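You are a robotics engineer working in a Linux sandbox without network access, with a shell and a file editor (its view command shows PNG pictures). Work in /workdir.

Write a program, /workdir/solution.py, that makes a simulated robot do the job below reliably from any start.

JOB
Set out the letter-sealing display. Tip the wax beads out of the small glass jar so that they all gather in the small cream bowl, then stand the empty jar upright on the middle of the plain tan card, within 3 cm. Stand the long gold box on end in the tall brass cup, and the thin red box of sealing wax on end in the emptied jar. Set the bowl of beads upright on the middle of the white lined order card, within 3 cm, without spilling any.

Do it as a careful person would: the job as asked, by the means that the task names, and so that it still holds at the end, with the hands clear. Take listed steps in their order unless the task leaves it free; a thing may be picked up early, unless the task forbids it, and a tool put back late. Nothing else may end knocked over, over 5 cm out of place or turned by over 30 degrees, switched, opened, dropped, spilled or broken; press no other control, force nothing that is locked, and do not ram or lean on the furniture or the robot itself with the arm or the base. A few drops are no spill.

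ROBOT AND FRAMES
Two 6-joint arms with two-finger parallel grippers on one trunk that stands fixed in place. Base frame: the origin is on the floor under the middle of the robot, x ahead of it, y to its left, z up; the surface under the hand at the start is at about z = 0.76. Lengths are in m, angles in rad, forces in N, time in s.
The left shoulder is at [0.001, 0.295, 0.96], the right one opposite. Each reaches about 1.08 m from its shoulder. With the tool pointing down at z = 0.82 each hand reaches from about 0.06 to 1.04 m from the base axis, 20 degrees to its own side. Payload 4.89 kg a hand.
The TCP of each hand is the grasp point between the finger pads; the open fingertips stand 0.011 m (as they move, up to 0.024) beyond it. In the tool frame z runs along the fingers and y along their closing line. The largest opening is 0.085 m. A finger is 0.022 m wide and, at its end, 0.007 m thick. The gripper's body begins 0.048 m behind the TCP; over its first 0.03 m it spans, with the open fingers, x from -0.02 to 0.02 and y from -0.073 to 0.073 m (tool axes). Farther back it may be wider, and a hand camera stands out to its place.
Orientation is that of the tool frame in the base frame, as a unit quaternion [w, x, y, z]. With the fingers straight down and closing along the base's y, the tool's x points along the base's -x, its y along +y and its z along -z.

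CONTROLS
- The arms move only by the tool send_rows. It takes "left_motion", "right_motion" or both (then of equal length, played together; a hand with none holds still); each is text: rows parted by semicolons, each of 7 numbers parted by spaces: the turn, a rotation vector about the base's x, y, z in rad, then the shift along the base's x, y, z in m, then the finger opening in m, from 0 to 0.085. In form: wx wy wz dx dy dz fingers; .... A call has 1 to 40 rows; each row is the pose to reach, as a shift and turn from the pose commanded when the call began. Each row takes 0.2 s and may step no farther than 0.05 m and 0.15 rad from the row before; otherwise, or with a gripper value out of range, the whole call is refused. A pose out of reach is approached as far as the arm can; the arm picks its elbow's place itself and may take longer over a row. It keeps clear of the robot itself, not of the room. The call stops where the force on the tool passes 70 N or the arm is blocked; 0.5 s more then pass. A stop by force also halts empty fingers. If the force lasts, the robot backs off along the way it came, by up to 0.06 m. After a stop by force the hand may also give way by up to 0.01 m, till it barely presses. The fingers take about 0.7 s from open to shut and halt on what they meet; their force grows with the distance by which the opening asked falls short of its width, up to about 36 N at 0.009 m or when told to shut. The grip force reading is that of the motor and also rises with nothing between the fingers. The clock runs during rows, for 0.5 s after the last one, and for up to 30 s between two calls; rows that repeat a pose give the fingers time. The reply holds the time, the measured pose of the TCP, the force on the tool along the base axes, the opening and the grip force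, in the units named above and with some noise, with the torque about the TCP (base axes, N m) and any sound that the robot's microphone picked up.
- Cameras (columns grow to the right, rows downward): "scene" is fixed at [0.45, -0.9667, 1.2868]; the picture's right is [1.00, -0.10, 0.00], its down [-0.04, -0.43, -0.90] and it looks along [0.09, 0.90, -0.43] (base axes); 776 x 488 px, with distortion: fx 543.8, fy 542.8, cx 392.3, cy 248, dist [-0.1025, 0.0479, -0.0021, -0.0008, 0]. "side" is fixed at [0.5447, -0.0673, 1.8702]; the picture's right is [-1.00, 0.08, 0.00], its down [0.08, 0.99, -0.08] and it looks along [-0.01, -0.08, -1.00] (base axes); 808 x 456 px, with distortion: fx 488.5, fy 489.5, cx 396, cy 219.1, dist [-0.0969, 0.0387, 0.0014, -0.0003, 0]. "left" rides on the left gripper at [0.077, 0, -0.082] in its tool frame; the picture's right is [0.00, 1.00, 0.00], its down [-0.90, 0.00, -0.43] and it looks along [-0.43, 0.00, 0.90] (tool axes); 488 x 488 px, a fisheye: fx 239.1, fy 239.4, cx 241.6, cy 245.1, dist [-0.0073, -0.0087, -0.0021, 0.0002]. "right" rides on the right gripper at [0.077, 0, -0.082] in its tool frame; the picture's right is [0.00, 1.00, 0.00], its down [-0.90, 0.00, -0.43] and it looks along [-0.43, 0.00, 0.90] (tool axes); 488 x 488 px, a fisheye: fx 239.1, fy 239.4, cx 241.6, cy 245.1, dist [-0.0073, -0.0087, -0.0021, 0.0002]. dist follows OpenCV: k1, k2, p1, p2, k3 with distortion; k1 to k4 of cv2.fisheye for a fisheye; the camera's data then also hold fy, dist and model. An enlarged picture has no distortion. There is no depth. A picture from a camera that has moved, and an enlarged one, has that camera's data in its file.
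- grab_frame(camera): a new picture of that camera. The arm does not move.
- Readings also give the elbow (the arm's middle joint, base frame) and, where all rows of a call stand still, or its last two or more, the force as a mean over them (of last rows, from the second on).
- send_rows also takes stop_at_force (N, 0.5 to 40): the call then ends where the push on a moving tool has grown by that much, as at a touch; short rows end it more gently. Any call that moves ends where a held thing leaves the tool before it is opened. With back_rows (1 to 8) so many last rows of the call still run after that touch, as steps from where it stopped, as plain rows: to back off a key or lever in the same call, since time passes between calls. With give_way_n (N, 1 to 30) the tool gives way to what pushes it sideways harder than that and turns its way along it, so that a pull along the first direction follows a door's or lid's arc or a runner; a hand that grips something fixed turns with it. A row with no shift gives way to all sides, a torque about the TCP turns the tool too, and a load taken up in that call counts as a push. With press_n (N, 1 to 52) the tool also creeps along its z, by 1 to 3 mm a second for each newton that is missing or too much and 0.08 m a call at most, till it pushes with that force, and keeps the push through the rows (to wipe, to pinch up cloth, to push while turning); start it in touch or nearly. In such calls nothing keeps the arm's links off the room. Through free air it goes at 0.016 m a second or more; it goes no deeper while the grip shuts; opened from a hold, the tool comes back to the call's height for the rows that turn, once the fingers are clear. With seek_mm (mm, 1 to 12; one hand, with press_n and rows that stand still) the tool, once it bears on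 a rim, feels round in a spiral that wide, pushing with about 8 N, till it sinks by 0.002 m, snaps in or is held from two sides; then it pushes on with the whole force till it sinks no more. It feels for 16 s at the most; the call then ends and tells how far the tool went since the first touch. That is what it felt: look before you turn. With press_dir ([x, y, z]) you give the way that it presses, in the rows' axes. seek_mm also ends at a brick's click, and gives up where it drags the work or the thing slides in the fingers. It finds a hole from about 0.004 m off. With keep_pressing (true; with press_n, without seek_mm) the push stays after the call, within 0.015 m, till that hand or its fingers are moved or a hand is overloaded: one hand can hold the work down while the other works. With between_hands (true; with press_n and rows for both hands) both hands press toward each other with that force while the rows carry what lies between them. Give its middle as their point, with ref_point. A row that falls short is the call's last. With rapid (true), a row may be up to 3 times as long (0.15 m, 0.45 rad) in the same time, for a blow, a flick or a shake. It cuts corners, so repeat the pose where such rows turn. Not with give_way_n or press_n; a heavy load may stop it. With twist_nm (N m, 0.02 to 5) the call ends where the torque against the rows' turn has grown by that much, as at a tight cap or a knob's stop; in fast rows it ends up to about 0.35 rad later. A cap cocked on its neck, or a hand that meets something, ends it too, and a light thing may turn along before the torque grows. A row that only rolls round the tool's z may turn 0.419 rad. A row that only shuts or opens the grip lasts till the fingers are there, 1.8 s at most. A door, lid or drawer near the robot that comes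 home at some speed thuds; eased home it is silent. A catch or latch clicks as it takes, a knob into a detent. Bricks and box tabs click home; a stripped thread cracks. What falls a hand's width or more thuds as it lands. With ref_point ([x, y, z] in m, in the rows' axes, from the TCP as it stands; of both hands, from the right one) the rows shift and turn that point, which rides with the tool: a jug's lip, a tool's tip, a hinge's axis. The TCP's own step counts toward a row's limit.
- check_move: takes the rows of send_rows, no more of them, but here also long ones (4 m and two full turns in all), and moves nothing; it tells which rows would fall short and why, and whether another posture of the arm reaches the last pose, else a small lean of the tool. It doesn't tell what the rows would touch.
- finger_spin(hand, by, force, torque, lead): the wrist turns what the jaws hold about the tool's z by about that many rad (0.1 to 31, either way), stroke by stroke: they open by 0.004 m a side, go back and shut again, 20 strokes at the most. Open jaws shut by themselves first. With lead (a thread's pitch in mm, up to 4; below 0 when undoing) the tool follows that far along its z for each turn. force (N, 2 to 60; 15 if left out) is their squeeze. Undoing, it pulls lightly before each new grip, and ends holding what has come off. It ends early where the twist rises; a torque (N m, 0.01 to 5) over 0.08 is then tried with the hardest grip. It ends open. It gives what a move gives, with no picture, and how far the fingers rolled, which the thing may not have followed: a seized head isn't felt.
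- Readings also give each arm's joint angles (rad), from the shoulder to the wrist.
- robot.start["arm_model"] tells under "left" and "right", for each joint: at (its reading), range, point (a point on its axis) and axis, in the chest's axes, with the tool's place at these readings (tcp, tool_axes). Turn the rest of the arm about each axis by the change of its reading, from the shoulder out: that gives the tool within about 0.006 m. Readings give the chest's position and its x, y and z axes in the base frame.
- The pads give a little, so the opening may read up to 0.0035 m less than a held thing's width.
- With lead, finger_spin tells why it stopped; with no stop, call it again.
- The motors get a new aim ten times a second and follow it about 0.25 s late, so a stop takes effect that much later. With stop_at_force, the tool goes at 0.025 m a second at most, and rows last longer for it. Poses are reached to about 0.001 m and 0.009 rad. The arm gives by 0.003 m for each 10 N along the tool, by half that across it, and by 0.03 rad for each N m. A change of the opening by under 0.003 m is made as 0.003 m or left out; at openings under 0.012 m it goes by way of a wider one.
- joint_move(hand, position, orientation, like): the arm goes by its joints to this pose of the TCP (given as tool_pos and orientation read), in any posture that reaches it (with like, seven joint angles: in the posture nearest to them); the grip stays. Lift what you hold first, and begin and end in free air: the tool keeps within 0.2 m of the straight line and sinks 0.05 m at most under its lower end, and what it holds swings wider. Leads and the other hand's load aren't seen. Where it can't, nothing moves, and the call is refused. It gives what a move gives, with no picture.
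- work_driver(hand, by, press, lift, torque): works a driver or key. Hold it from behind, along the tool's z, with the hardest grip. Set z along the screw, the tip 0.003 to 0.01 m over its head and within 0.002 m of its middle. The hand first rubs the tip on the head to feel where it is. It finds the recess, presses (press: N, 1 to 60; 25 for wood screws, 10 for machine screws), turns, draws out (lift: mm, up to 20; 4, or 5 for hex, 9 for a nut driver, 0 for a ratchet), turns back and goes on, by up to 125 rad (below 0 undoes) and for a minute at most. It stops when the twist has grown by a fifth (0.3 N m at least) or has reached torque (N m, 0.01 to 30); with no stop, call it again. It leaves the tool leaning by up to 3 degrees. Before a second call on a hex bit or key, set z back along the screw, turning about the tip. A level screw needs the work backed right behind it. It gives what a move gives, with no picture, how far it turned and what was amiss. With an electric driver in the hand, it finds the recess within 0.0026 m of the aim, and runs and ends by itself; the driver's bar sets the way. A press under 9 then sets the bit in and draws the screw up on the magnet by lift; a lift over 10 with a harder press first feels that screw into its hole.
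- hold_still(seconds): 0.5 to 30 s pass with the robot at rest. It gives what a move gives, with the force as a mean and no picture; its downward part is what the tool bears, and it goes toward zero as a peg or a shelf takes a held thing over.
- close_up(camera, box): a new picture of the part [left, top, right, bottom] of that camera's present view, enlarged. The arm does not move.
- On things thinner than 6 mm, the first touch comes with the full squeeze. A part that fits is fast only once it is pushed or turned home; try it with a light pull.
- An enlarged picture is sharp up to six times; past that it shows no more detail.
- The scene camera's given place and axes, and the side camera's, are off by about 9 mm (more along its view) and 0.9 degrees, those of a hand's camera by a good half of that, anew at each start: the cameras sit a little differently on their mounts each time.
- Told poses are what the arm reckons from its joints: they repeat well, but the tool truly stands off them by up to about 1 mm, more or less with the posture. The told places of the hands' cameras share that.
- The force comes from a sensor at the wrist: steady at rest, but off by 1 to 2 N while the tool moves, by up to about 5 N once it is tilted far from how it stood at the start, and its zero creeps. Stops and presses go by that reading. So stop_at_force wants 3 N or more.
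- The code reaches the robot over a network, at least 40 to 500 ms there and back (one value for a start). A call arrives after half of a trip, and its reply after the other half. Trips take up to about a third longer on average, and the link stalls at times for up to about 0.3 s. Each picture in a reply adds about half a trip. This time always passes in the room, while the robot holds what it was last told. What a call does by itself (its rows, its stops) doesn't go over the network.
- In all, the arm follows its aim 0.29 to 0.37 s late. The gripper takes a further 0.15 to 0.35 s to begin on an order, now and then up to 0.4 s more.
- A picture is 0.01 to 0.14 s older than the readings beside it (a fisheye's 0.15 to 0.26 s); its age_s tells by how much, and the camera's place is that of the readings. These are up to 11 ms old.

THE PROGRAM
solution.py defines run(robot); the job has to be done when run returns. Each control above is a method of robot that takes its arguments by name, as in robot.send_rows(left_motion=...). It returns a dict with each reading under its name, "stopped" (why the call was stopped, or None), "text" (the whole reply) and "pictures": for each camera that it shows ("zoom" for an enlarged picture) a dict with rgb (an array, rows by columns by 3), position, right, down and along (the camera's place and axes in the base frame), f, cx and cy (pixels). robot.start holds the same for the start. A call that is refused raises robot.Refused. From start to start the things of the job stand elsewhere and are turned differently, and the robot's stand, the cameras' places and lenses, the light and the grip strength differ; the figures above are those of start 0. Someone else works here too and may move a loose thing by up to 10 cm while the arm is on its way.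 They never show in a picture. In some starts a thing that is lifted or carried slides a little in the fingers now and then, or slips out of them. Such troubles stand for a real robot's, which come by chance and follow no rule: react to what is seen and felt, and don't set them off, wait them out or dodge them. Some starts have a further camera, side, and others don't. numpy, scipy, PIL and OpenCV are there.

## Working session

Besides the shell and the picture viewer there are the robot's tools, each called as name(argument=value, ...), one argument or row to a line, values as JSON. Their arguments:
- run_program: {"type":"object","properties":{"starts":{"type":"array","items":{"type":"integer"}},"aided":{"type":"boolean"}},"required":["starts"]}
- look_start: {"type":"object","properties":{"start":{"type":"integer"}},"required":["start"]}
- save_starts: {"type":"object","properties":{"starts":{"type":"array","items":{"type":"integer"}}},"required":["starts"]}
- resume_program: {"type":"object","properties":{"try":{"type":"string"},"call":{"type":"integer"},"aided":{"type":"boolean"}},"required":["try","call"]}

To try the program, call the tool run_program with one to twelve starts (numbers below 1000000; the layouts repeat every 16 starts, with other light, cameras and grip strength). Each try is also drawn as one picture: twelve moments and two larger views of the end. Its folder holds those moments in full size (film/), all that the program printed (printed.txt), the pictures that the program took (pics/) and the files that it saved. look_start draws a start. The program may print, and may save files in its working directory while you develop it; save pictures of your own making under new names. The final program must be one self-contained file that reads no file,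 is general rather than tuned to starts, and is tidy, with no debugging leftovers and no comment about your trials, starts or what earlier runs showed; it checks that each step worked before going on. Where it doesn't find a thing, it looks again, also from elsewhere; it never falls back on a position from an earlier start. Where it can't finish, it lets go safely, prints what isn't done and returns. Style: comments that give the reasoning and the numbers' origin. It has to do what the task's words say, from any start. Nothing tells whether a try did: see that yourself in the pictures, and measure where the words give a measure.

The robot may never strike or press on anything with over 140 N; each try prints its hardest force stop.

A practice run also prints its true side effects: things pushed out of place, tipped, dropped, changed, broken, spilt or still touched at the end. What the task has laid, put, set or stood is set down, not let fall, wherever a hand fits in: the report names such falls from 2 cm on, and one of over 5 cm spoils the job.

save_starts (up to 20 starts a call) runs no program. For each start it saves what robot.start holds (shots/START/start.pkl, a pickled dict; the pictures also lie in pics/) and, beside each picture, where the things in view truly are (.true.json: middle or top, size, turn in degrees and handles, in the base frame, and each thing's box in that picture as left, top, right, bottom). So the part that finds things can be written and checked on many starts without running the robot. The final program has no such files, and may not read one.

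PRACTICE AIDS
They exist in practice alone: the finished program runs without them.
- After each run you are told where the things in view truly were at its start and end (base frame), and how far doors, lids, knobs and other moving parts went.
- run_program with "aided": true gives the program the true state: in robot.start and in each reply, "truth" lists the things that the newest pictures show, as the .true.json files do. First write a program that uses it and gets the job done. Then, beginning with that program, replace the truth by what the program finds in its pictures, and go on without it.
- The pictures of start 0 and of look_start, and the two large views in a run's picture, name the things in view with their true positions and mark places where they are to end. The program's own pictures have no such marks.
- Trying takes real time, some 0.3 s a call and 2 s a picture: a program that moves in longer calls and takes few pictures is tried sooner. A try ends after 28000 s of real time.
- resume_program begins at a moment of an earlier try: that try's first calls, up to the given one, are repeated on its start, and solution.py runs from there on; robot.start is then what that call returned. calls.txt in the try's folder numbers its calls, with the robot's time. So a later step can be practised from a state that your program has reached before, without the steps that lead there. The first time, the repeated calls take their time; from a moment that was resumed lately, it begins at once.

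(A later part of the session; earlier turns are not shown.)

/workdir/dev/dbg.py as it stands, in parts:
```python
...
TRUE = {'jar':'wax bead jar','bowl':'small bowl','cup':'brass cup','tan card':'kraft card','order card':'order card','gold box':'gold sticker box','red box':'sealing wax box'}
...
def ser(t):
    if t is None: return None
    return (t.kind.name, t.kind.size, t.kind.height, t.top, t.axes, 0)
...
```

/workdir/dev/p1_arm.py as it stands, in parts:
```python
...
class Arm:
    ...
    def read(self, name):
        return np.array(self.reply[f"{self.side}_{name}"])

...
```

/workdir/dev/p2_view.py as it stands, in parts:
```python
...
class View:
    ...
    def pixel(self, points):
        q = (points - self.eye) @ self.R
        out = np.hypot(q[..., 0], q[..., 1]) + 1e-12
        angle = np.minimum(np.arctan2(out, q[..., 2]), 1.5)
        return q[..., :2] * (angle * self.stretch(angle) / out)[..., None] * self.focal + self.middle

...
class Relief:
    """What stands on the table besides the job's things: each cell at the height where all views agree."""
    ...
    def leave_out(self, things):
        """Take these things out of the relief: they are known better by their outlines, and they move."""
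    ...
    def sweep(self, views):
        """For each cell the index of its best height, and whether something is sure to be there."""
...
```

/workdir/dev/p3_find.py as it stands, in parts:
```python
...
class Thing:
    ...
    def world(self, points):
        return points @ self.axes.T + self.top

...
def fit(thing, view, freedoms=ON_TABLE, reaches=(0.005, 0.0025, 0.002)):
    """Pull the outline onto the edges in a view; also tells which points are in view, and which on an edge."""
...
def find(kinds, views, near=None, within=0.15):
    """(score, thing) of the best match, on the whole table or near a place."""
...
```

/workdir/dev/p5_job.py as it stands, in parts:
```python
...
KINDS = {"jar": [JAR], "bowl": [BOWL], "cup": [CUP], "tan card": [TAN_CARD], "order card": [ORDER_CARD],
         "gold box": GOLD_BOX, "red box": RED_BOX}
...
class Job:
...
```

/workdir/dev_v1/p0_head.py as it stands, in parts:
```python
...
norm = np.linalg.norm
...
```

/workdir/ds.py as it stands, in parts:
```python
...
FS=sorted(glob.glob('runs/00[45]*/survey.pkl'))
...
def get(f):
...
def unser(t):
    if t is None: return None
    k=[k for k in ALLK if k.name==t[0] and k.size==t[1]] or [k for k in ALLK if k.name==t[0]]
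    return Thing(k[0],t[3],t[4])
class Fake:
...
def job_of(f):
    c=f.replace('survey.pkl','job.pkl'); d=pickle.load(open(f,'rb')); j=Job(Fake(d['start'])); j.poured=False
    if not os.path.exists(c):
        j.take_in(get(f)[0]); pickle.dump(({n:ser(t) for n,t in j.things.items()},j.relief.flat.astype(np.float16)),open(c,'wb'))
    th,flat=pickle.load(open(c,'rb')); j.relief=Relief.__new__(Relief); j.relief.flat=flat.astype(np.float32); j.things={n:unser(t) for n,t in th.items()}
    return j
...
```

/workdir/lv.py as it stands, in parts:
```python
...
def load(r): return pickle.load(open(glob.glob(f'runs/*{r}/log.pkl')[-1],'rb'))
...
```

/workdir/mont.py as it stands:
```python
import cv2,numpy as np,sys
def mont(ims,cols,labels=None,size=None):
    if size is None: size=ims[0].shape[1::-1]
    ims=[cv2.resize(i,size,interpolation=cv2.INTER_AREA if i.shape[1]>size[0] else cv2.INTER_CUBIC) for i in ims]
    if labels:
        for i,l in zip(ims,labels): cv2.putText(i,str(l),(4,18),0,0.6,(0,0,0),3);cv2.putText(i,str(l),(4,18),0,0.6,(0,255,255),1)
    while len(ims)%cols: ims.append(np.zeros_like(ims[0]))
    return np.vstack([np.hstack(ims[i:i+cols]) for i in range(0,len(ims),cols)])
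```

```bash
cd /workdir && cat runs/013_start13/log.txt | cut -c1-150 | grep -v "zoom"
```

```text
#58 t101 found jar [ 0.2654 -0.0931  0.8025] err[-0.6 -0.1 0.5] tilt 0 s1.00
#58 t101 found bowl [ 0.38   -0.0838  0.7845] err[0.0 0.2 0.5] tilt 0 s1.00
#58 t101 found cup [ 0.9731 -0.027   0.764 ] err[-0.9 0.0 0.0] tilt None s0.90
#58 t101 found tan card [0.5001 0.0795 0.7605] err[0.1 -0.5 0.5] tilt 0 s1.00
#58 t101 found order card [ 0.6996 -0.1548  0.7605] err[-0.4 0.2 0.5] tilt 0 s1.00
#58 t101 found gold box [0.8168 0.1322 0.7755] err[-0.2 -0.8 0.5] tilt 0 s1.00
#58 t101 found red box [0.8118 0.1718 0.783 ] err[-0.2 -0.2 0.0] tilt 0 s0.96
#58 t101 grasp jar cost 1.78 right head -48 lean 52 open 0.085 [ 0.262  -0.0893  0.812 ]
#63 t133 spot jar [ 0.2645 -0.0927  0.8025] err[-1.5 0.3 0.5] tilt 0 s1.00
#66 t136 spot jar [ 0.2645 -0.0927  0.8025] err[-1.5 0.3 0.5] tilt 0 s1.00
#68 t143 width 0.0629 29.1
#70 t144 held glass jar [ 0.2658 -0.0921  0.8004] err[-0.2 0.9 -1.6] tilt 0/0 d2.6 turn 0.7
#73 t148 held glass jar [ 0.266  -0.0926  0.8237] err[-0.0 0.4 -0.3] tilt 0/1 d1.2 turn 0.2
#73 t148 spot bowl [ 0.3779 -0.0838  0.7845] err[-2.1 0.2 0.5] tilt 0 s1.00
#73 t148 aim bowl 0.7019 108.0000
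#76 t154 held glass jar [ 0.2331 -0.2441  0.8253] err[0.1 -0.1 -0.7] tilt 0/1 d0.2 turn 0.1
#76 t154 spot bowl NONE s0.00
#79 t160 held glass jar [ 0.3368 -0.2619  0.8262] err[-0.2 -0.9 0.2] tilt 0/1 d0.4 turn 0.1
#79 t160 spot bowl [ 0.379  -0.0849  0.7845] err[-1.0 -0.9 0.5] tilt 0 s1.00
#82 t165 held glass jar [ 0.4128 -0.1866  0.826 ] err[-1.2 -0.6 -0.0] tilt 1/0 d0.4 turn 0.0
#82 t165 spot bowl [ 0.3797 -0.0845  0.7845] err[-0.3 -0.5 0.5] tilt 0 s1.00
#86 t172 held glass jar [ 0.4031 -0.1562  0.8421] err[-1.9 -0.2 0.1] tilt 46/45 d0.1 turn 0.1
#86 t172 spot bowl [ 0.3794 -0.0835  0.7845] err[-0.6 0.5 0.5] tilt 0 s1.00
#92 t198 held glass jar [ 0.4121 -0.1854  0.826 ] err[-0.9 -0.4 -0.0] tilt 1/0 d0.1 turn 0.1
#92 t198 spot tan card [0.4988 0.0777 0.7605] err[-1.2 -2.3 0.5] tilt 0 s1.00
#92 t198 aim tan card 0.3652 96.0000
#95 t202 held glass jar [ 0.5301 -0.1174  0.8656] err[-0.9 -0.4 -0.4] tilt 1/0 d0.4 turn 0.0
#95 t202 spot tan card [0.4997 0.0809 0.7605] err[-0.3 0.9 0.5] tilt 0 s1.00
#98 t206 held glass jar [ 0.515  -0.019   0.8452] err[-2.0 0.0 -0.8] tilt 1/0 d0.3 turn 0.0
#98 t206 spot tan card [0.4997 0.0806 0.7605] err[-0.3 0.6 0.5] tilt 0 s1.00
#101 t210 held glass jar [0.4989 0.0804 0.8259] err[-1.1 -0.6 -0.1] tilt 1/0 d0.2 turn 0.0
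#101 t210 spot tan card NONE s0.00
#102 t212 hang 0.0000
#104 t217 STOP send_rows stopped in row 11 (right hand): the force on the tool changed by as much as
#104 t217 down 0.0002 [ 0.3  1.5 -0.2] [-0.01  0.04  0.05]
#106 t219 low glass jar [0.4999 0.081  0.8037] err[-0.1 0.0 -0.3] tilt 1
#111 t228 spot jar [0.4999 0.0802 0.8037] err[-0.1 -0.8 0.7] tilt 0 s1.00
#111 t228 beads jar 0.0000
#111 t228 spot tan card [0.4998 0.08   0.7605] err[-0.2 -0.0 0.5] tilt 0 s1.00
#111 t228 grasp red box cost 2.17 right head -0 lean 22 open 0.021 [0.7818 0.1719 0.8148]
#116 t242 spot red box [0.811  0.1718 0.783 ] err[-1.0 -0.2 0.0] tilt 0 s1.00
#119 t246 spot red box [0.811  0.1715 0.783 ] err[-1.0 -0.5 0.0] tilt 0 s1.00
#121 t252 width 0.0141 29.8
#124 t253 held red box [0.8109 0.1728 0.7828] err[-1.1 0.8 -0.2] tilt 0/0 d0.6 turn 0.0
#124 t253 shift 0.9269 [0.0077 0.0238 0.    ]
#127 t260 STOP send_rows stopped in row 10 (right hand): the force on the tool changed by as much as
#131 t267 spot red box [0.8191 0.1953 0.7828] err[-0.9 0.3 -0.2] tilt 0 s1.00
#131 t267 grasp gold box cost 4.15 right head -1 lean 29 open 0.052 [0.7749 0.133  0.7984]
#135 t273 spot gold box [0.8158 0.1323 0.7755] err[-1.2 -0.7 0.5] tilt 0 s1.00
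#138 t277 spot gold box [0.8155 0.1323 0.7755] err[-1.5 -0.7 0.5] tilt 0 s1.00
#140 t283 width 0.0374 29.3
#143 t284 held gold box [0.8164 0.1336 0.7752] err[-0.6 0.6 -0.8] tilt 0/0 d2.0 turn 0.2
#147 t290 held gold box [0.802  0.134  0.8918] err[-1.0 1.0 -0.2] tilt 0/1 d0.7 turn 0.3
#147 t290 spot cup [ 0.9732 -0.028   0.764 ] err[-0.8 -1.0 0.0] tilt None s1.00
#147 t290 aim cup 1.3890 180.0000
#151 t295 held gold box [0.8484 0.0762 1.017 ] err[-0.6 1.2 0.0] tilt 26/26 d0.5 turn 0.2
#151 t295 spot cup [ 0.9722 -0.0277  0.764 ] err[-1.8 -0.7 0.0] tilt None s0.49
#155 t300 held gold box [0.8919 0.0273 1.0523] err[2.9 1.3 -2.7] tilt 54/53 d4.3 turn 3.3
#155 t300 spot cup [ 0.9731 -0.0269  0.764 ] err[-0.9 0.1 0.0] tilt None s1.00
#159 t306 held gold box [ 0.9284 -0.0047  1.0283] err[-0.6 -0.7 -0.7] tilt 78/79 d3.9 turn 4.2
#159 t306 spot cup [ 0.9725 -0.0266  0.764 ] err[-1.5 0.4 0.0] tilt None s1.00
#163 t310 held gold box [ 0.9228 -0.0568  1.0165] err[-0.2 -0.8 -0.5] tilt 85/85 d0.2 turn 0.5
#163 t310 spot cup [ 0.9725 -0.0268  0.764 ] err[-1.5 0.2 -46.0] tilt 0 s1.00
#167 t315 held gold box [0.9338 0.0048 1.0122] err[-0.2 -0.2 -0.8] tilt 88/87 d0.3 turn 1.3
#167 t315 spot cup [ 0.9727 -0.0268  0.764 ] err[-1.3 0.2 -46.0] tilt 0 s1.00
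#171 t319 held gold box [ 0.9296 -0.0508  1.0051] err[1.6 -0.8 -1.9] tilt 90/88 d2.5 turn 0.5
#171 t319 spot cup [ 0.9728 -0.0265  0.764 ] err[-1.2 0.5 -46.0] tilt 0 s1.00
#175 t323 held gold box [0.9365 0.0078 1.0032] err[0.5 -1.2 -1.8] tilt 91/87 d0.7 turn 2.3
#175 t323 spot cup [ 0.9723 -0.0268  0.764 ] err[-1.7 0.2 -46.0] tilt 0 s1.00
#179 t327 held gold box [ 0.9285 -0.0486  1.0013] err[1.5 -0.6 -1.7] tilt 93/92 d1.1 turn 2.8
#179 t327 spot cup [ 0.9727 -0.0263  0.764 ] err[-1.3 0.7 -46.0] tilt 0 s1.00
#183 t332 held gold box [ 0.9762 -0.027   0.9297] err[-1.8 -1.0 -0.3] tilt 91/90 d4.1 turn 0.0
#183 t332 spot cup [ 0.9731 -0.0265  0.764 ] err[-0.9 0.5 -46.0] tilt 0 s1.00
#184 t334 hang 0.0072
#186 t343 down 0.0000 [ 1.1 -0.3  2.8] [0.04 0.12 0.02]
#188 t344 low gold box [ 0.9805 -0.0266  0.8212] err[-1.5 -0.6 -0.8] tilt 91
#193 t358 spot cup [ 0.9713 -0.0268  0.764 ] err[-0.7 -0.8 -46.0] tilt 0 s1.00
#193 t358 end gold box NONE s1.00
#193 t358 grasp red box cost 1.86 right head -1 lean 29 open 0.028 [0.779  0.196  0.8094]
#197 t364 spot red box [0.8187 0.1953 0.7828] err[-1.3 0.3 -0.2] tilt 0 s1.00
#200 t368 spot red box [0.8189 0.195  0.7828] err[-1.1 0.0 -0.2] tilt 0 s1.00
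#202 t374 width 0.0141 29.5
#205 t375 held red box [0.8187 0.1967 0.7828] err[-1.3 0.7 -0.2] tilt 0/1 d1.0 turn 0.5
#209 t381 held red box [0.8041 0.1967 0.8986] err[-0.9 0.7 -0.4] tilt 0/0 d0.1 turn 0.5
#209 t381 spot jar NONE s0.00
#209 t381 aim jar 0.4996 288.0000
#213 t386 held red box [0.7304 0.1634 1.0067] err[-0.6 0.4 -0.3] tilt 23/23 d0.1 turn 0.1
#213 t386 spot jar [0.5003 0.0804 0.8037] err[0.3 -0.6 0.7] tilt 0 s1.00
#217 t390 held red box [0.65  0.131 1.04 ] err[0.0 0.0 -0.0] tilt 47/48 d0.0 turn 0.0
#217 t390 spot jar [0.5002 0.0801 0.8037] err[0.2 -0.9 0.7] tilt 0 s1.00
#221 t395 held red box [0.5702 0.1031 1.0123] err[0.2 0.1 -0.7] tilt 71/71 d0.3 turn 0.1
#221 t395 spot jar [0.5002 0.0796 0.8037] err[0.2 -1.4 0.7] tilt 0 s1.00
#225 t399 held red box [0.5323 0.0906 1.0016] err[0.3 0.6 -0.4] tilt 81/82 d0.4 turn 0.1
#225 t399 spot jar [0.4999 0.0793 0.8037] err[-0.1 -1.7 0.7] tilt 0 s1.00
#229 t404 held red box [0.5008 0.0794 0.9193] err[0.8 -0.6 0.3] tilt 89/90 d0.1 turn 0.1
#229 t404 spot jar [0.4999 0.0786 0.8037] err[-0.1 -2.4 0.7] tilt 0 s1.00
#230 t406 hang 0.0008
#232 t416 STOP send_rows stopped in row 12 (right hand): the force on the tool changed by as much as
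#232 t416 down -0.0012 [0.1 1.9 0.4] [0.05 0.05 0.05]
#234 t417 low red box [0.5002 0.0796 0.8188] err[0.2 -0.4 -0.2] tilt 89
#239 t428 spot jar [0.4994 0.0799 0.8037] err[-0.6 -0.1 0.7] tilt 0 s1.00
#239 t428 end red box NONE s1.00
#239 t428 grasp bowl cost 0.22 right head -72 lean 13 open 0.022 [ 0.3966 -0.1363  0.8185]
#243 t437 spot bowl [ 0.3785 -0.0849  0.7845] err[-1.5 -0.9 0.5] tilt 0 s1.00
#246 t441 spot bowl [ 0.3783 -0.085   0.7845] err[-1.7 -1.0 0.5] tilt 0 s1.00
#248 t446 width 0.0048 27.9
#250 t447 held cream bowl [ 0.3796 -0.0853  0.7843] err[-0.4 -0.3 0.3] tilt 0/0 d0.0 turn 0.0
#253 t450 held cream bowl [ 0.3791 -0.0857  0.8064] err[-0.9 -0.7 0.4] tilt 0/0 d0.0 turn 0.0
#253 t450 spot order card NONE s0.00
#253 t450 aim order card 0.1409 264.0000
#256 t455 held cream bowl [ 0.486  -0.1077  0.8469] err[-1.0 -0.7 -0.1] tilt 0/0 d0.0 turn 0.0
#256 t455 spot order card NONE s0.00
#259 t460 held cream bowl [ 0.5989 -0.1326  0.8458] err[-1.1 -0.6 -0.2] tilt 0/0 d0.0 turn 0.0
#259 t460 spot order card NONE s0.00
#262 t464 held cream bowl [ 0.6998 -0.1556  0.8076] err[-1.2 -0.6 -0.4] tilt 0/0 d0.0 turn 0.0
#262 t464 spot order card [ 0.6985 -0.1554  0.7605] err[-1.5 -0.4 0.5] tilt 0 s1.00
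#263 t466 hang 0.0000
#265 t471 STOP send_rows stopped in row 11 (right hand): the force on the tool changed by as much as
#265 t471 down -0.0006 [ 0.2 -0.2  0.4] [-0.05  0.01  0.03]
#267 t472 low cream bowl [ 0.6993 -0.1558  0.785 ] err[-0.7 -0.8 0.0] tilt 0
#272 t482 spot bowl [ 0.7016 -0.1555  0.785 ] err[1.6 -0.5 0.0] tilt 0 s1.00
#272 t482 beads bowl 0.7963
#272 t482 spot order card [ 0.6987 -0.1545  0.7605] err[-1.3 0.5 0.5] tilt 0 s1.00
#275 t487 spot cup [ 0.9718 -0.0265  0.764 ] err[-0.2 -0.5 -46.0] tilt 0 s1.00
#275 t487 end gold box NONE s1.00
#278 t493 spot jar [0.4995 0.0802 0.8037] err[-0.5 0.2 0.7] tilt 0 s1.00
#278 t493 end red box NONE s1.00
#281 t496 spot jar [0.4994 0.0803 0.8037] err[-0.6 0.3 0.7] tilt 0 s1.00
#281 t496 beads jar 0.0000
#281 t496 spot tan card [0.4994 0.0801 0.7605] err[-0.6 0.1 0.5] tilt 0 s1.00
#282 t501 end
```

View /workdir/runs/013_start6/film.png

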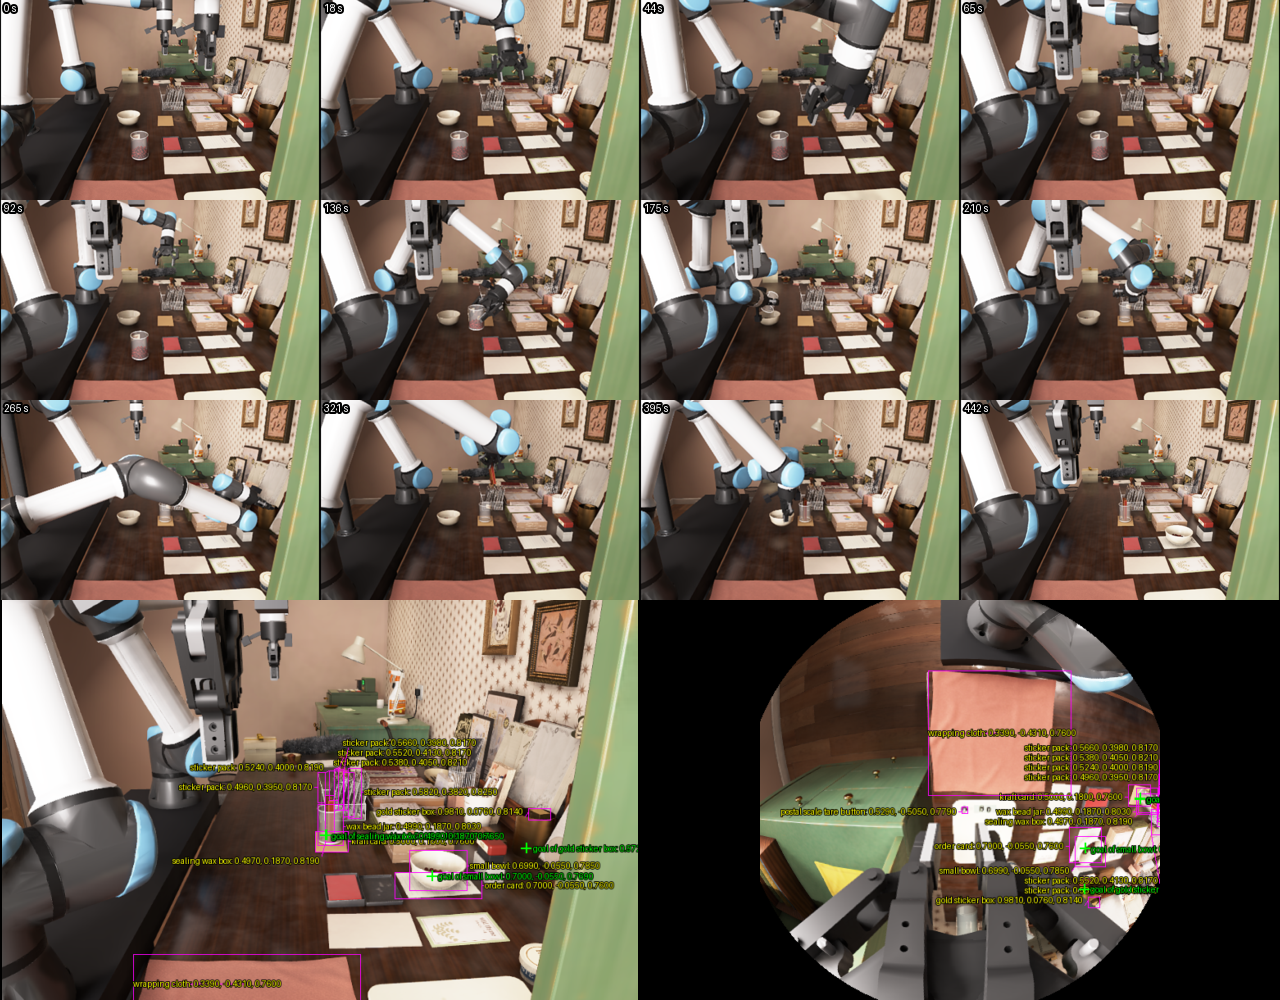

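```bash
cd /workdir && cat ds.py; echo ------; cat t5.py; echo ------; cat t14.py; echo -----; cat t2.py; echo ----; cat t10.py; echo; ls runs; ls runs/013_start0 | head; cat lv2.py
```

```text
import pickle,glob,os,time,sys
for f in ['p0_head','p2_view','p3_find','p1_arm','p4_plan','p5_job','dbg']: exec(compile(open(f'dev/{f}.py').read(),f,'exec'))
from mont import mont
def say(*a): pass
FS=sorted(glob.glob('runs/00[45]*/survey.pkl'))
def cam_in_tool(st,side):
    c,R=camera_pose(st['pictures'][side]); T=Rotation.from_quat(np.roll(st[side+'_orientation'],-1)).as_matrix()
    return T.T@(c-st[side+'_tool_pos']),T.T@R
def get(f):
    d=pickle.load(open(f,'rb')); vs=[]; c=f.replace('survey.pkl','mounts.pkl')
    ms=pickle.load(open(c,'rb')) if os.path.exists(c) else {}
    for side in('right','left'):
        v=[View(p,cam_in_tool(d['start'],side),ms.get(side,np.zeros(6)),OPEN) for p in d[side]]
        if side not in ms: ms[side]=calibrate(v)
        vs+=v
    pickle.dump(ms,open(c,'wb'))
    return vs,d['truth']
ALLK=[JAR,BOWL,CUP,TAN_CARD,ORDER_CARD]+GOLD_BOX+RED_BOX
def unser(t):
    if t is None: return None
    k=[k for k in ALLK if k.name==t[0] and k.size==t[1]] or [k for k in ALLK if k.name==t[0]]
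    return Thing(k[0],t[3],t[4])
class Fake:
    def __init__(s,start): s.start=start
def job_of(f):
    c=f.replace('survey.pkl','job.pkl'); d=pickle.load(open(f,'rb')); j=Job(Fake(d['start'])); j.poured=False
    if not os.path.exists(c):
        j.take_in(get(f)[0]); pickle.dump(({n:ser(t) for n,t in j.things.items()},j.relief.flat.astype(np.float16)),open(c,'wb'))
    th,flat=pickle.load(open(c,'rb')); j.relief=Relief.__new__(Relief); j.relief.flat=flat.astype(np.float32); j.things={n:unser(t) for n,t in th.items()}
    return j
def view_of(e):
    v=View.__new__(View); v.__dict__.update(e['view']); v.rgb=v.rgb.astype(np.float32); v.free=v.free.astype(np.float32); return v
------
from ds import *
D=np.degrees
for f in FS[int(sys.argv[1])::int(sys.argv[2])]:
    j=job_of(f); s=f.split('/')[1][9:].ljust(3); t0=time.time()
    for name,target in(('jar','tan card'),('red box',None),('gold box','cup'),('red box','jar'),('bowl','order card')):
        if target is None and j.things['gold box'].beside(j.things[name].balls(.01,0)[:,:3]).min()>.02: continue
        c,arm,g,t=j.best_grasp(name,j.to_pour if name=='jar' else j.to_stand(name,target) if target else lambda a,g:(0,None))
        if arm is None: s+=' |'+name+' INF'; continue
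        sp=j.space(arm,name); r=sp.risk(g.poses(t),hand_balls(g.opening)); p,R=g.poses(t)[-1]
        s+=' |%s%s %.1f h%.0f'%(name[0],arm.side[0].upper(),c,D(np.arctan2(t.axes[1,0],t.axes[0,0])))
        if 'box' in name: s+=' l%.0f o%.0f i%.0f z%.0f g%.0f'%(D(np.arccos(-R[2,2])),1000*g.opening,1000*((p-t.top)@t.axes[:,0]+t.kind.size[0]/2),1000*(p[2]-t.top[2]),1000*sp.last[1].min())
        near=g.poses(t)[-1]
        if target is None:
            c,sh=j.best_shift(arm,g,t,j.things['gold box']); s+=' sh%.1f %.0f,%.0f'%(c,*(1000*sh[:2])); j.things[name]=t.moved(sh); continue
        if name=='jar':
            c,h=j.best_pour(j.space(arm,name,'bowl'),g.load,near); s+=' P%.1f h%.0f'%(c,D(h)); near=pouring(g.load,j.things['bowl'],h,[0])[0]
        c,h=j.best_stand(j.space(arm,name,target),g,g.load,j.things[target],near); s+=' S%.1f h%.0f'%(c,D(h))
        if 'box' in name: s+=' hang%.0f'%(1000*sinking(g.load,j.things[target],h,g.width)[2])
        j.things[name]=g.load.carried(*standing(g.load,j.things[target],h))
    print(s,'%.0fs'%(time.time()-t0),flush=True)
------
from lv import *
for r in sys.argv[1:]:
    load_=None; s=''
    for e in load(r):
        if e['what']=='left' and s: print(r[9:],s); s=''; load_=None
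        if e['what']!='held' or 'jar' not in e['prior'][0]: continue
        v=view_of(e); p=unser(e['prior']); T=e['truth']['wax bead jar']
        if load_ is None: load_=first=fit(p,v)[0].in_hand(v.tool_at,v.tool_axes)
        b=load_.carried(v.tool_at,v.tool_axes); b0=first.carried(v.tool_at,v.tool_axes)
        if b.axes[2,2]<.5: continue
        t=settled(b,v); load_=t.in_hand(v.tool_at,v.tool_axes)
        E=lambda t:'%.0f/%+.0f'%(1000*norm(middle(t)-T['centre']),np.degrees(np.arccos(t.axes[2,2].clip(-1,1)))-T['tilt'])
        s+=' |%s>%s %.1f'%(E(b0),E(t),settled.last)
-----
from ds import *
K=[('wax bead jar',JAR),('small bowl',BOWL),('brass cup',CUP),('kraft card',TAN_CARD),('order card',ORDER_CARD),('gold sticker box',GOLD_BOX),('sealing wax box',RED_BOX)]
for f in FS:
    vs,T=get(f); s=f.split('/')[1][9:].ljust(3); t0=time.time()
    for n,k in K:
        find(k,vs); c=np.array(T[n].get('centre',T[n].get('top')))
        good=[t for t in find.all if norm(t.top[:2]-c[:2])<.01]; bad=[t for t in find.all if norm(t.top[:2]-c[:2])>=.01]
        alt=[t for t in good if t.kind is not good[0].kind]
        s+=' |'+n[:2]+(' %.2f %4.1f %4.1f'%(good[0].score,*((good[0].top-c)[:2]*1000)) if good else ' MISS')+' /%.2f'%(bad[0].score if bad else 0)+(' a%.1f'%alt[0].score if alt else '')
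    print(s,'%.0fs'%(time.time()-t0),flush=True)
----
from ds import *
L=pickle.load(open('runs/008_start0/log.pkl','rb')); T=L[-1]['truth']
for n,t in T.items():
    if any(k in n for k in('greeting','gift','stamp','mug','cup','bead','box','rack','organ')): print(n,t.get('centre',t.get('top')),t['size'],t['yaw'])
for f in FS:
    j=job_of(f); tan=j.things['tan card'].top.round(2)
    out=[]
    for y in(-.09,-.05,.03,.07):
        x=np.arange(.3,.2,-.0005); P=np.column_stack([tan[0]+x,0*x+tan[1]+y,0*x+.795]); g=j.relief.gap(P); out.append(x[np.argmax(g<0)])
    print(f.split('/')[1][9:],np.round(out,4))
j=job_of([f for f in FS if 'start14' in f][0]); t=j.things['gold box']
for arm in j.arms:
  sp=j.space(arm,'gold box')
  for s in spins(t):
    best=[]
    for g in grips(t.kind):
        sp.last=None; r=sp.risk(g.poses(s),hand_balls(g.opening))
        if sp.last: best.append((round(sp.last[1].min()*1000,1),int(sp.last[1].argmin()),round(r,1),round(j.to_stand('gold box','cup')(arm,g)[0],1)))
    print(arm.side,s.axes[:2,0],sorted(best)[-4:])

002_start0
003_start1
004_start0
004_start2
004_start3
005_start10
005_start11
005_start13
005_start14
005_start15
005_start17
005_start4
005_start5
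005_start6
005_start7
005_start9
006_start0
007_start0
008_start0
009_start0
010_start1
010_start3
010_start6
011_start0
011_start10
011_start2
011_start4
011_start5
011_start6
011_start7
011_start9
012_start6
013_start0
013_start13
013_start6
013_start8
calls.txt
film
film.png
log.pkl
log.txt
pics
printed.txt
solution.py
from lv import *
# python lv2.py size run:n[:what],... 
size=int(sys.argv[1]); ims=[]; labs=[]; C={}
for a in sys.argv[2:]:
    r,ns,*w=a.split(':'); L=C.setdefault(r,None) or load(r); C[r]=L
    for n in map(int,ns.split(',')):
        e=[e for e in L if e['n']==n and (not w or e['what']==w[0])][0]; ims.append(draw(e,size)); labs.append('%s %d %s'%(r[-7:],n,e['what']))
cv2.imwrite('v/a.png',mont(ims,min(len(ims),1760//size),labs))
```

```bash
cd /workdir && python - <<'E'
s=open('ds.py').read()
a=s.index('def job_of'); b=s.index('def view_of')
s=s[:a]+'''def job_of(f):
    c=f.replace('survey.pkl','job2.pkl'); d=pickle.load(open(f,'rb')); j=Job(Fake(d['start'])); j.poured=False
    if not os.path.exists(c):
        vs=get(f)[0]; th={n:find(k,vs)[1] for n,k in KINDS.items()}; r=Relief.__new__(Relief)
        pickle.dump(({n:ser(t) for n,t in th.items()},r.sweep(vs)),open(c,'wb'))
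    th,(layer,sure)=pickle.load(open(c,'rb')); j.relief=Relief.__new__(Relief); j.relief.layer,j.relief.sure=layer,sure
    j.things={n:unser(t) for n,t in th.items()}; j.relief.leave_out(j.things.values())
    return j
'''+s[b:]
open('ds.py','w').write(s)
open('t2.py','w').write('''from ds import *
for f in FS[int(sys.argv[1])::int(sys.argv[2])]:
    vs,T=get(f); s=f.split('/')[1][9:].ljust(3); t0=time.time()
    for n,k in KINDS.items():
        find(k,vs); n=TRUE[n]; c=np.array(T[n].get('centre',T[n].get('top')))
        good=[t for t in find.all if norm(t[1].top[:2]-c[:2])<.01]; bad=[t for t in find.all if norm(t[1].top[:2]-c[:2])>=.01]
        alt=[t for t in good if t[1].kind is not good[0][1].kind]
        s+=' |'+n[:2]+(' %.2f %4.1f %4.1f'%(good[0][0],*((good[0][1].top-c)[:2]*1000)) if good else ' MISS')+' /%.2f'%(bad[0][0] if bad else 0)+(' a%.1f'%alt[0][0] if alt else '')
    print(s,'%.0fs'%(time.time()-t0),flush=True); job_of(f)
''')
E
export OMP_NUM_THREADS=1; (python t2.py 0 2 > /tmp/a0 2>&1 &  python t2.py 1 2 > /tmp/a1 2>&1; wait); cat /tmp/a0 /tmp/a1
```

```text
0   |wa 1.00 -1.1  0.5 /0.54 |sm 1.00  0.0  1.8 /0.59 |br 0.91 -0.4  0.6 /0.14 |kr 1.00 -1.7  0.5 /0.51 |or 1.00 -0.5  0.4 /0.56 |go 1.00 -1.7 -0.0 /0.48 a0.6 |se 1.00 -1.0 -0.5 /0.46 15s
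3   |wa 1.00 -0.2 -0.1 /0.41 |sm 1.00 -0.4 -1.2 /0.61 |br 0.76  0.9 -0.6 /0.18 |kr 1.00  0.6 -0.4 /0.51 |or 1.00  0.6 -0.4 /0.51 |go 1.00  0.2 -0.5 /0.79 a0.6 |se 1.00 -0.6 -0.2 /0.54 15s
11  |wa 1.00 -2.2  0.2 /0.61 |sm 1.00 -1.3 -2.1 /0.64 |br 0.98  0.5  1.8 /0.15 |kr 1.00 -0.6 -1.8 /0.49 |or 1.00 -1.0  0.8 /0.49 |go 1.00 -1.5  0.2 /0.87 a0.6 |se 1.00 -0.6 -1.7 /0.50 16s
14  |wa 1.00 -1.1  1.8 /0.38 |sm 1.00  1.4 -0.6 /0.65 |br 0.95 -0.5  2.7 /0.10 |kr 1.00 -0.3 -0.6 /0.48 |or 1.00 -1.1  1.3 /0.57 |go 1.00 -1.0  1.7 /0.65 a0.7 |se 1.00 -0.7 -1.3 /0.43 14s
17  |wa 1.00 -0.5  0.3 /0.67 |sm 1.00  1.3 -1.1 /0.70 |br 0.93 -0.1  0.6 /0.17 |kr 1.00  1.2  0.0 /0.55 |or 1.00 -0.1  0.2 /0.56 |go 1.00  1.0 -0.2 /0.43 a0.6 |se 1.00  1.1  0.0 /0.76 14s
5   |wa 1.00 -2.2  1.1 /0.42 |sm 1.00 -3.0  0.4 /0.65 |br 0.95 -0.3 -0.2 /0.09 |kr 1.00 -1.1  1.6 /0.49 |or 1.00 -1.1 -0.4 /0.30 |go 1.00 -2.7 -0.1 /0.49 a0.5 |se 0.90 -2.0  1.0 /0.56 14s
7   |wa 1.00 -1.8 -0.6 /0.39 |sm 1.00  0.5 -0.2 /0.82 |br 0.89 -0.4 -0.5 /0.15 |kr 1.00 -0.4 -0.5 /0.53 |or 1.00 -1.9 -0.4 /0.39 |go 1.00 -0.4 -0.2 /0.48 a0.6 |se 0.90  0.0 -0.2 /0.52 15s
2   |wa 1.00 -1.3 -0.8 /0.44 |sm 1.00  0.6 -2.8 /0.63 |br 0.93 -0.4 -1.6 /0.15 |kr 1.00 -0.2 -0.8 /0.50 |or 1.00 -0.4 -1.0 /0.53 |go 1.00 -0.1 -1.1 /0.79 a0.4 |se 1.00 -0.4 -0.2 /0.61 16s
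10  |wa 1.00 -0.6  0.1 /0.44 |sm 1.00 -1.4  0.9 /0.59 |br 0.91  0.0  0.3 /0.13 |kr 1.00 -0.7 -0.0 /0.53 |or 1.00 -1.4  0.3 /0.57 |go 1.00 -0.3 -0.9 /0.47 a0.5 |se 1.00 -0.7  0.2 /0.55 15s
13  |wa 1.00 -0.5  0.2 /0.44 |sm 1.00 -0.1  0.3 /0.80 |br 0.94 -0.9  0.1 /0.14 |kr 1.00 -0.0  0.0 /0.48 |or 1.00 -0.4  0.1 /0.55 |go 1.00 -0.7 -0.9 /0.46 a0.6 |se 0.90  0.5 -0.2 /0.84 16s
15  |wa 1.00 -1.7 -0.8 /0.43 |sm 1.00  0.4 -0.6 /0.73 |br 0.83 -0.8  0.0 /0.10 |kr 1.00 -0.6  1.1 /0.55 |or 1.00 -1.0 -0.7 /0.58 |go 1.00 -1.2  0.4 /0.48 a0.6 |se 0.89 -0.4 -0.6 /0.57 14s
4   |wa 1.00 -1.6  0.3 /0.67 |sm 1.00 -0.0 -0.5 /0.68 |br 0.97  0.5  0.8 /0.14 |kr 1.00 -0.5 -0.0 /0.48 |or 1.00 -0.6  0.1 /0.58 |go 1.00 -1.3 -0.6 /0.51 a0.6 |se 0.90  0.1 -0.6 /0.83 15s
6   |wa 1.00 -1.4  0.0 /0.44 |sm 1.00 -0.0 -1.6 /0.68 |br 0.95  0.9  0.4 /0.07 |kr 1.00  0.0 -1.2 /0.50 |or 1.00 -1.2 -0.6 /0.54 |go 1.00  0.4 -0.1 /0.78 a0.7 |se 0.92 -0.4 -1.5 /0.67 15s
9   |wa 1.00 -1.5  1.0 /0.56 |sm 1.00 -0.8 -0.1 /0.56 |br 0.90  2.2  1.7 /0.15 |kr 1.00  0.0  1.0 /0.48 |or 1.00 -0.7  0.2 /0.55 |go 1.00 -1.0 -0.2 /0.75 a0.4 |se 0.89  0.4 -0.2 /0.54 14s
```

```bash
cd /workdir && cat lv.py; cat > t16.py <<'E'
from ds import *
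ims=[];labs=[]
def crop(t,v,size=290):
    px=v.pixel(t.world(t.kind.outline)); c=px.mean(0); h=max(40,np.ptp(px,axis=0).max()*0.8); k=size/2/h
    M=np.array([[k,0,size/2-k*c[0]],[0,k,size/2-k*c[1]]]); im=cv2.warpAffine(v.rgb.astype(np.uint8),M,(size,size),flags=cv2.INTER_CUBIC)[...,::-1].copy()
    _,seen,hit=fit(t,v)
    for p,s,hh in zip(px,seen,hit): cv2.circle(im,tuple(np.rint(M@[*p,1]).astype(int)),1,(0,255,0) if hh else (0,0,255) if s else (255,0,0),-1)
    return im
_r=rated
def rated(t,v):
    s,t=_r(t,v); t.view=v; return s,t
for a in sys.argv[1:]:
    st,n=a.split(':'); f=[f for f in FS if 'start%s/'%st in f][0]; vs,T=get(f); find(KINDS[n],vs); c=np.array(T[TRUE[n]].get('centre',T[TRUE[n]].get('top')))
    good=[t for t in find.all if norm(t[1].top[:2]-c[:2])<.01]; bad=[t for t in find.all if norm(t[1].top[:2]-c[:2])>=.01]
    for s,t in good[:1]+bad[:1]: ims.append(crop(t,t.view)); labs.append('%s %.2f h%.0f'%(st,s,1000*t.kind.height))
cv2.imwrite('v/a.png',mont(ims,6,labs))
E
OMP_NUM_THREADS=1 python t16.py "13:red box" "4:red box" "17:red box" "11:gold box" "3:gold box" "7:bowl" "3:cup" "15:cup" "17:jar"
```

```text
from ds import *
def draw(e,size=400,mask=True):
    v=view_of(e); im=v.rgb[...,::-1].copy()
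    if mask: im*=(.65+.35*v.free[...,None])
    k=size/488; im=cv2.resize(im.astype(np.uint8),(size,size),interpolation=cv2.INTER_CUBIC)
    for key,col in(('prior',(255,0,255)),('thing',(0,255,0))):
        t=unser(e[key])
        if t is not None:
            for u in v.pixel(t.world(t.kind.outline)): 
                u=((u+.5)*k-.5); 
                if 0<=u[0]<size-1 and 0<=u[1]<size-1: im[int(u[1]+.5),int(u[0]+.5)]=col
    return im
def load(r): return pickle.load(open(glob.glob(f'runs/*{r}/log.pkl')[-1],'rb'))
if __name__=='__main__':
    L=load(sys.argv[1]); sel=eval(sys.argv[2]) if len(sys.argv)>2 else None; size=int(sys.argv[3]) if len(sys.argv)>3 else 350
    seen=set(); E=[]
    for e in L:
        if (sel is None or e['n'] in sel) and (e['n'] not in seen or sel is not None and len(sel)<7): E.append(e); seen.add(e['n'])
    cv2.imwrite('v/a.png',mont([draw(e,size) for e in E],1760//size,['%d %s'%(e['n'],e['what']) for e in E]))Traceback (most recent call last):
  File "/workdir/t16.py", line 15, in <module>
    for s,t in good[:1]+bad[:1]: ims.append(crop(t,t.view)); labs.append('%s %.2f h%.0f'%(st,s,1000*t.kind.height))
                                                   ^^^^^^
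AttributeError: 'Thing' object has no attribute 'view'
```

View /workdir/v/a.png

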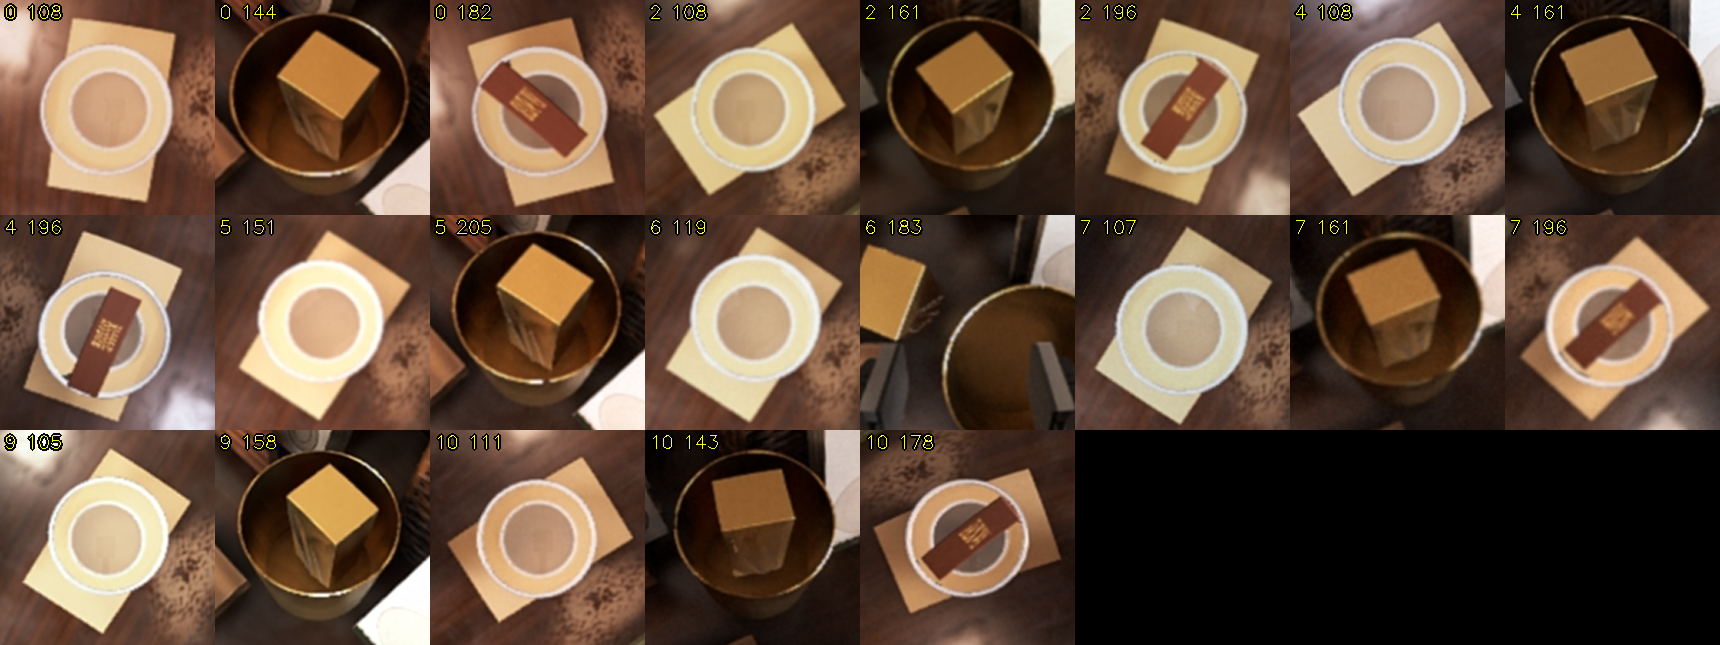

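```bash
cd /workdir && sed -i 's/^for a in sys.argv\[1:\]:/import ds; ds.rated=rated\nfor a in sys.argv[1:]:/' t16.py && OMP_NUM_THREADS=1 python t16.py "13:red box" "4:red box" "17:red box" "11:gold box" "3:gold box" "7:bowl" "3:cup" "15:cup" "17:jar" && echo ok
```

```text
ok
```

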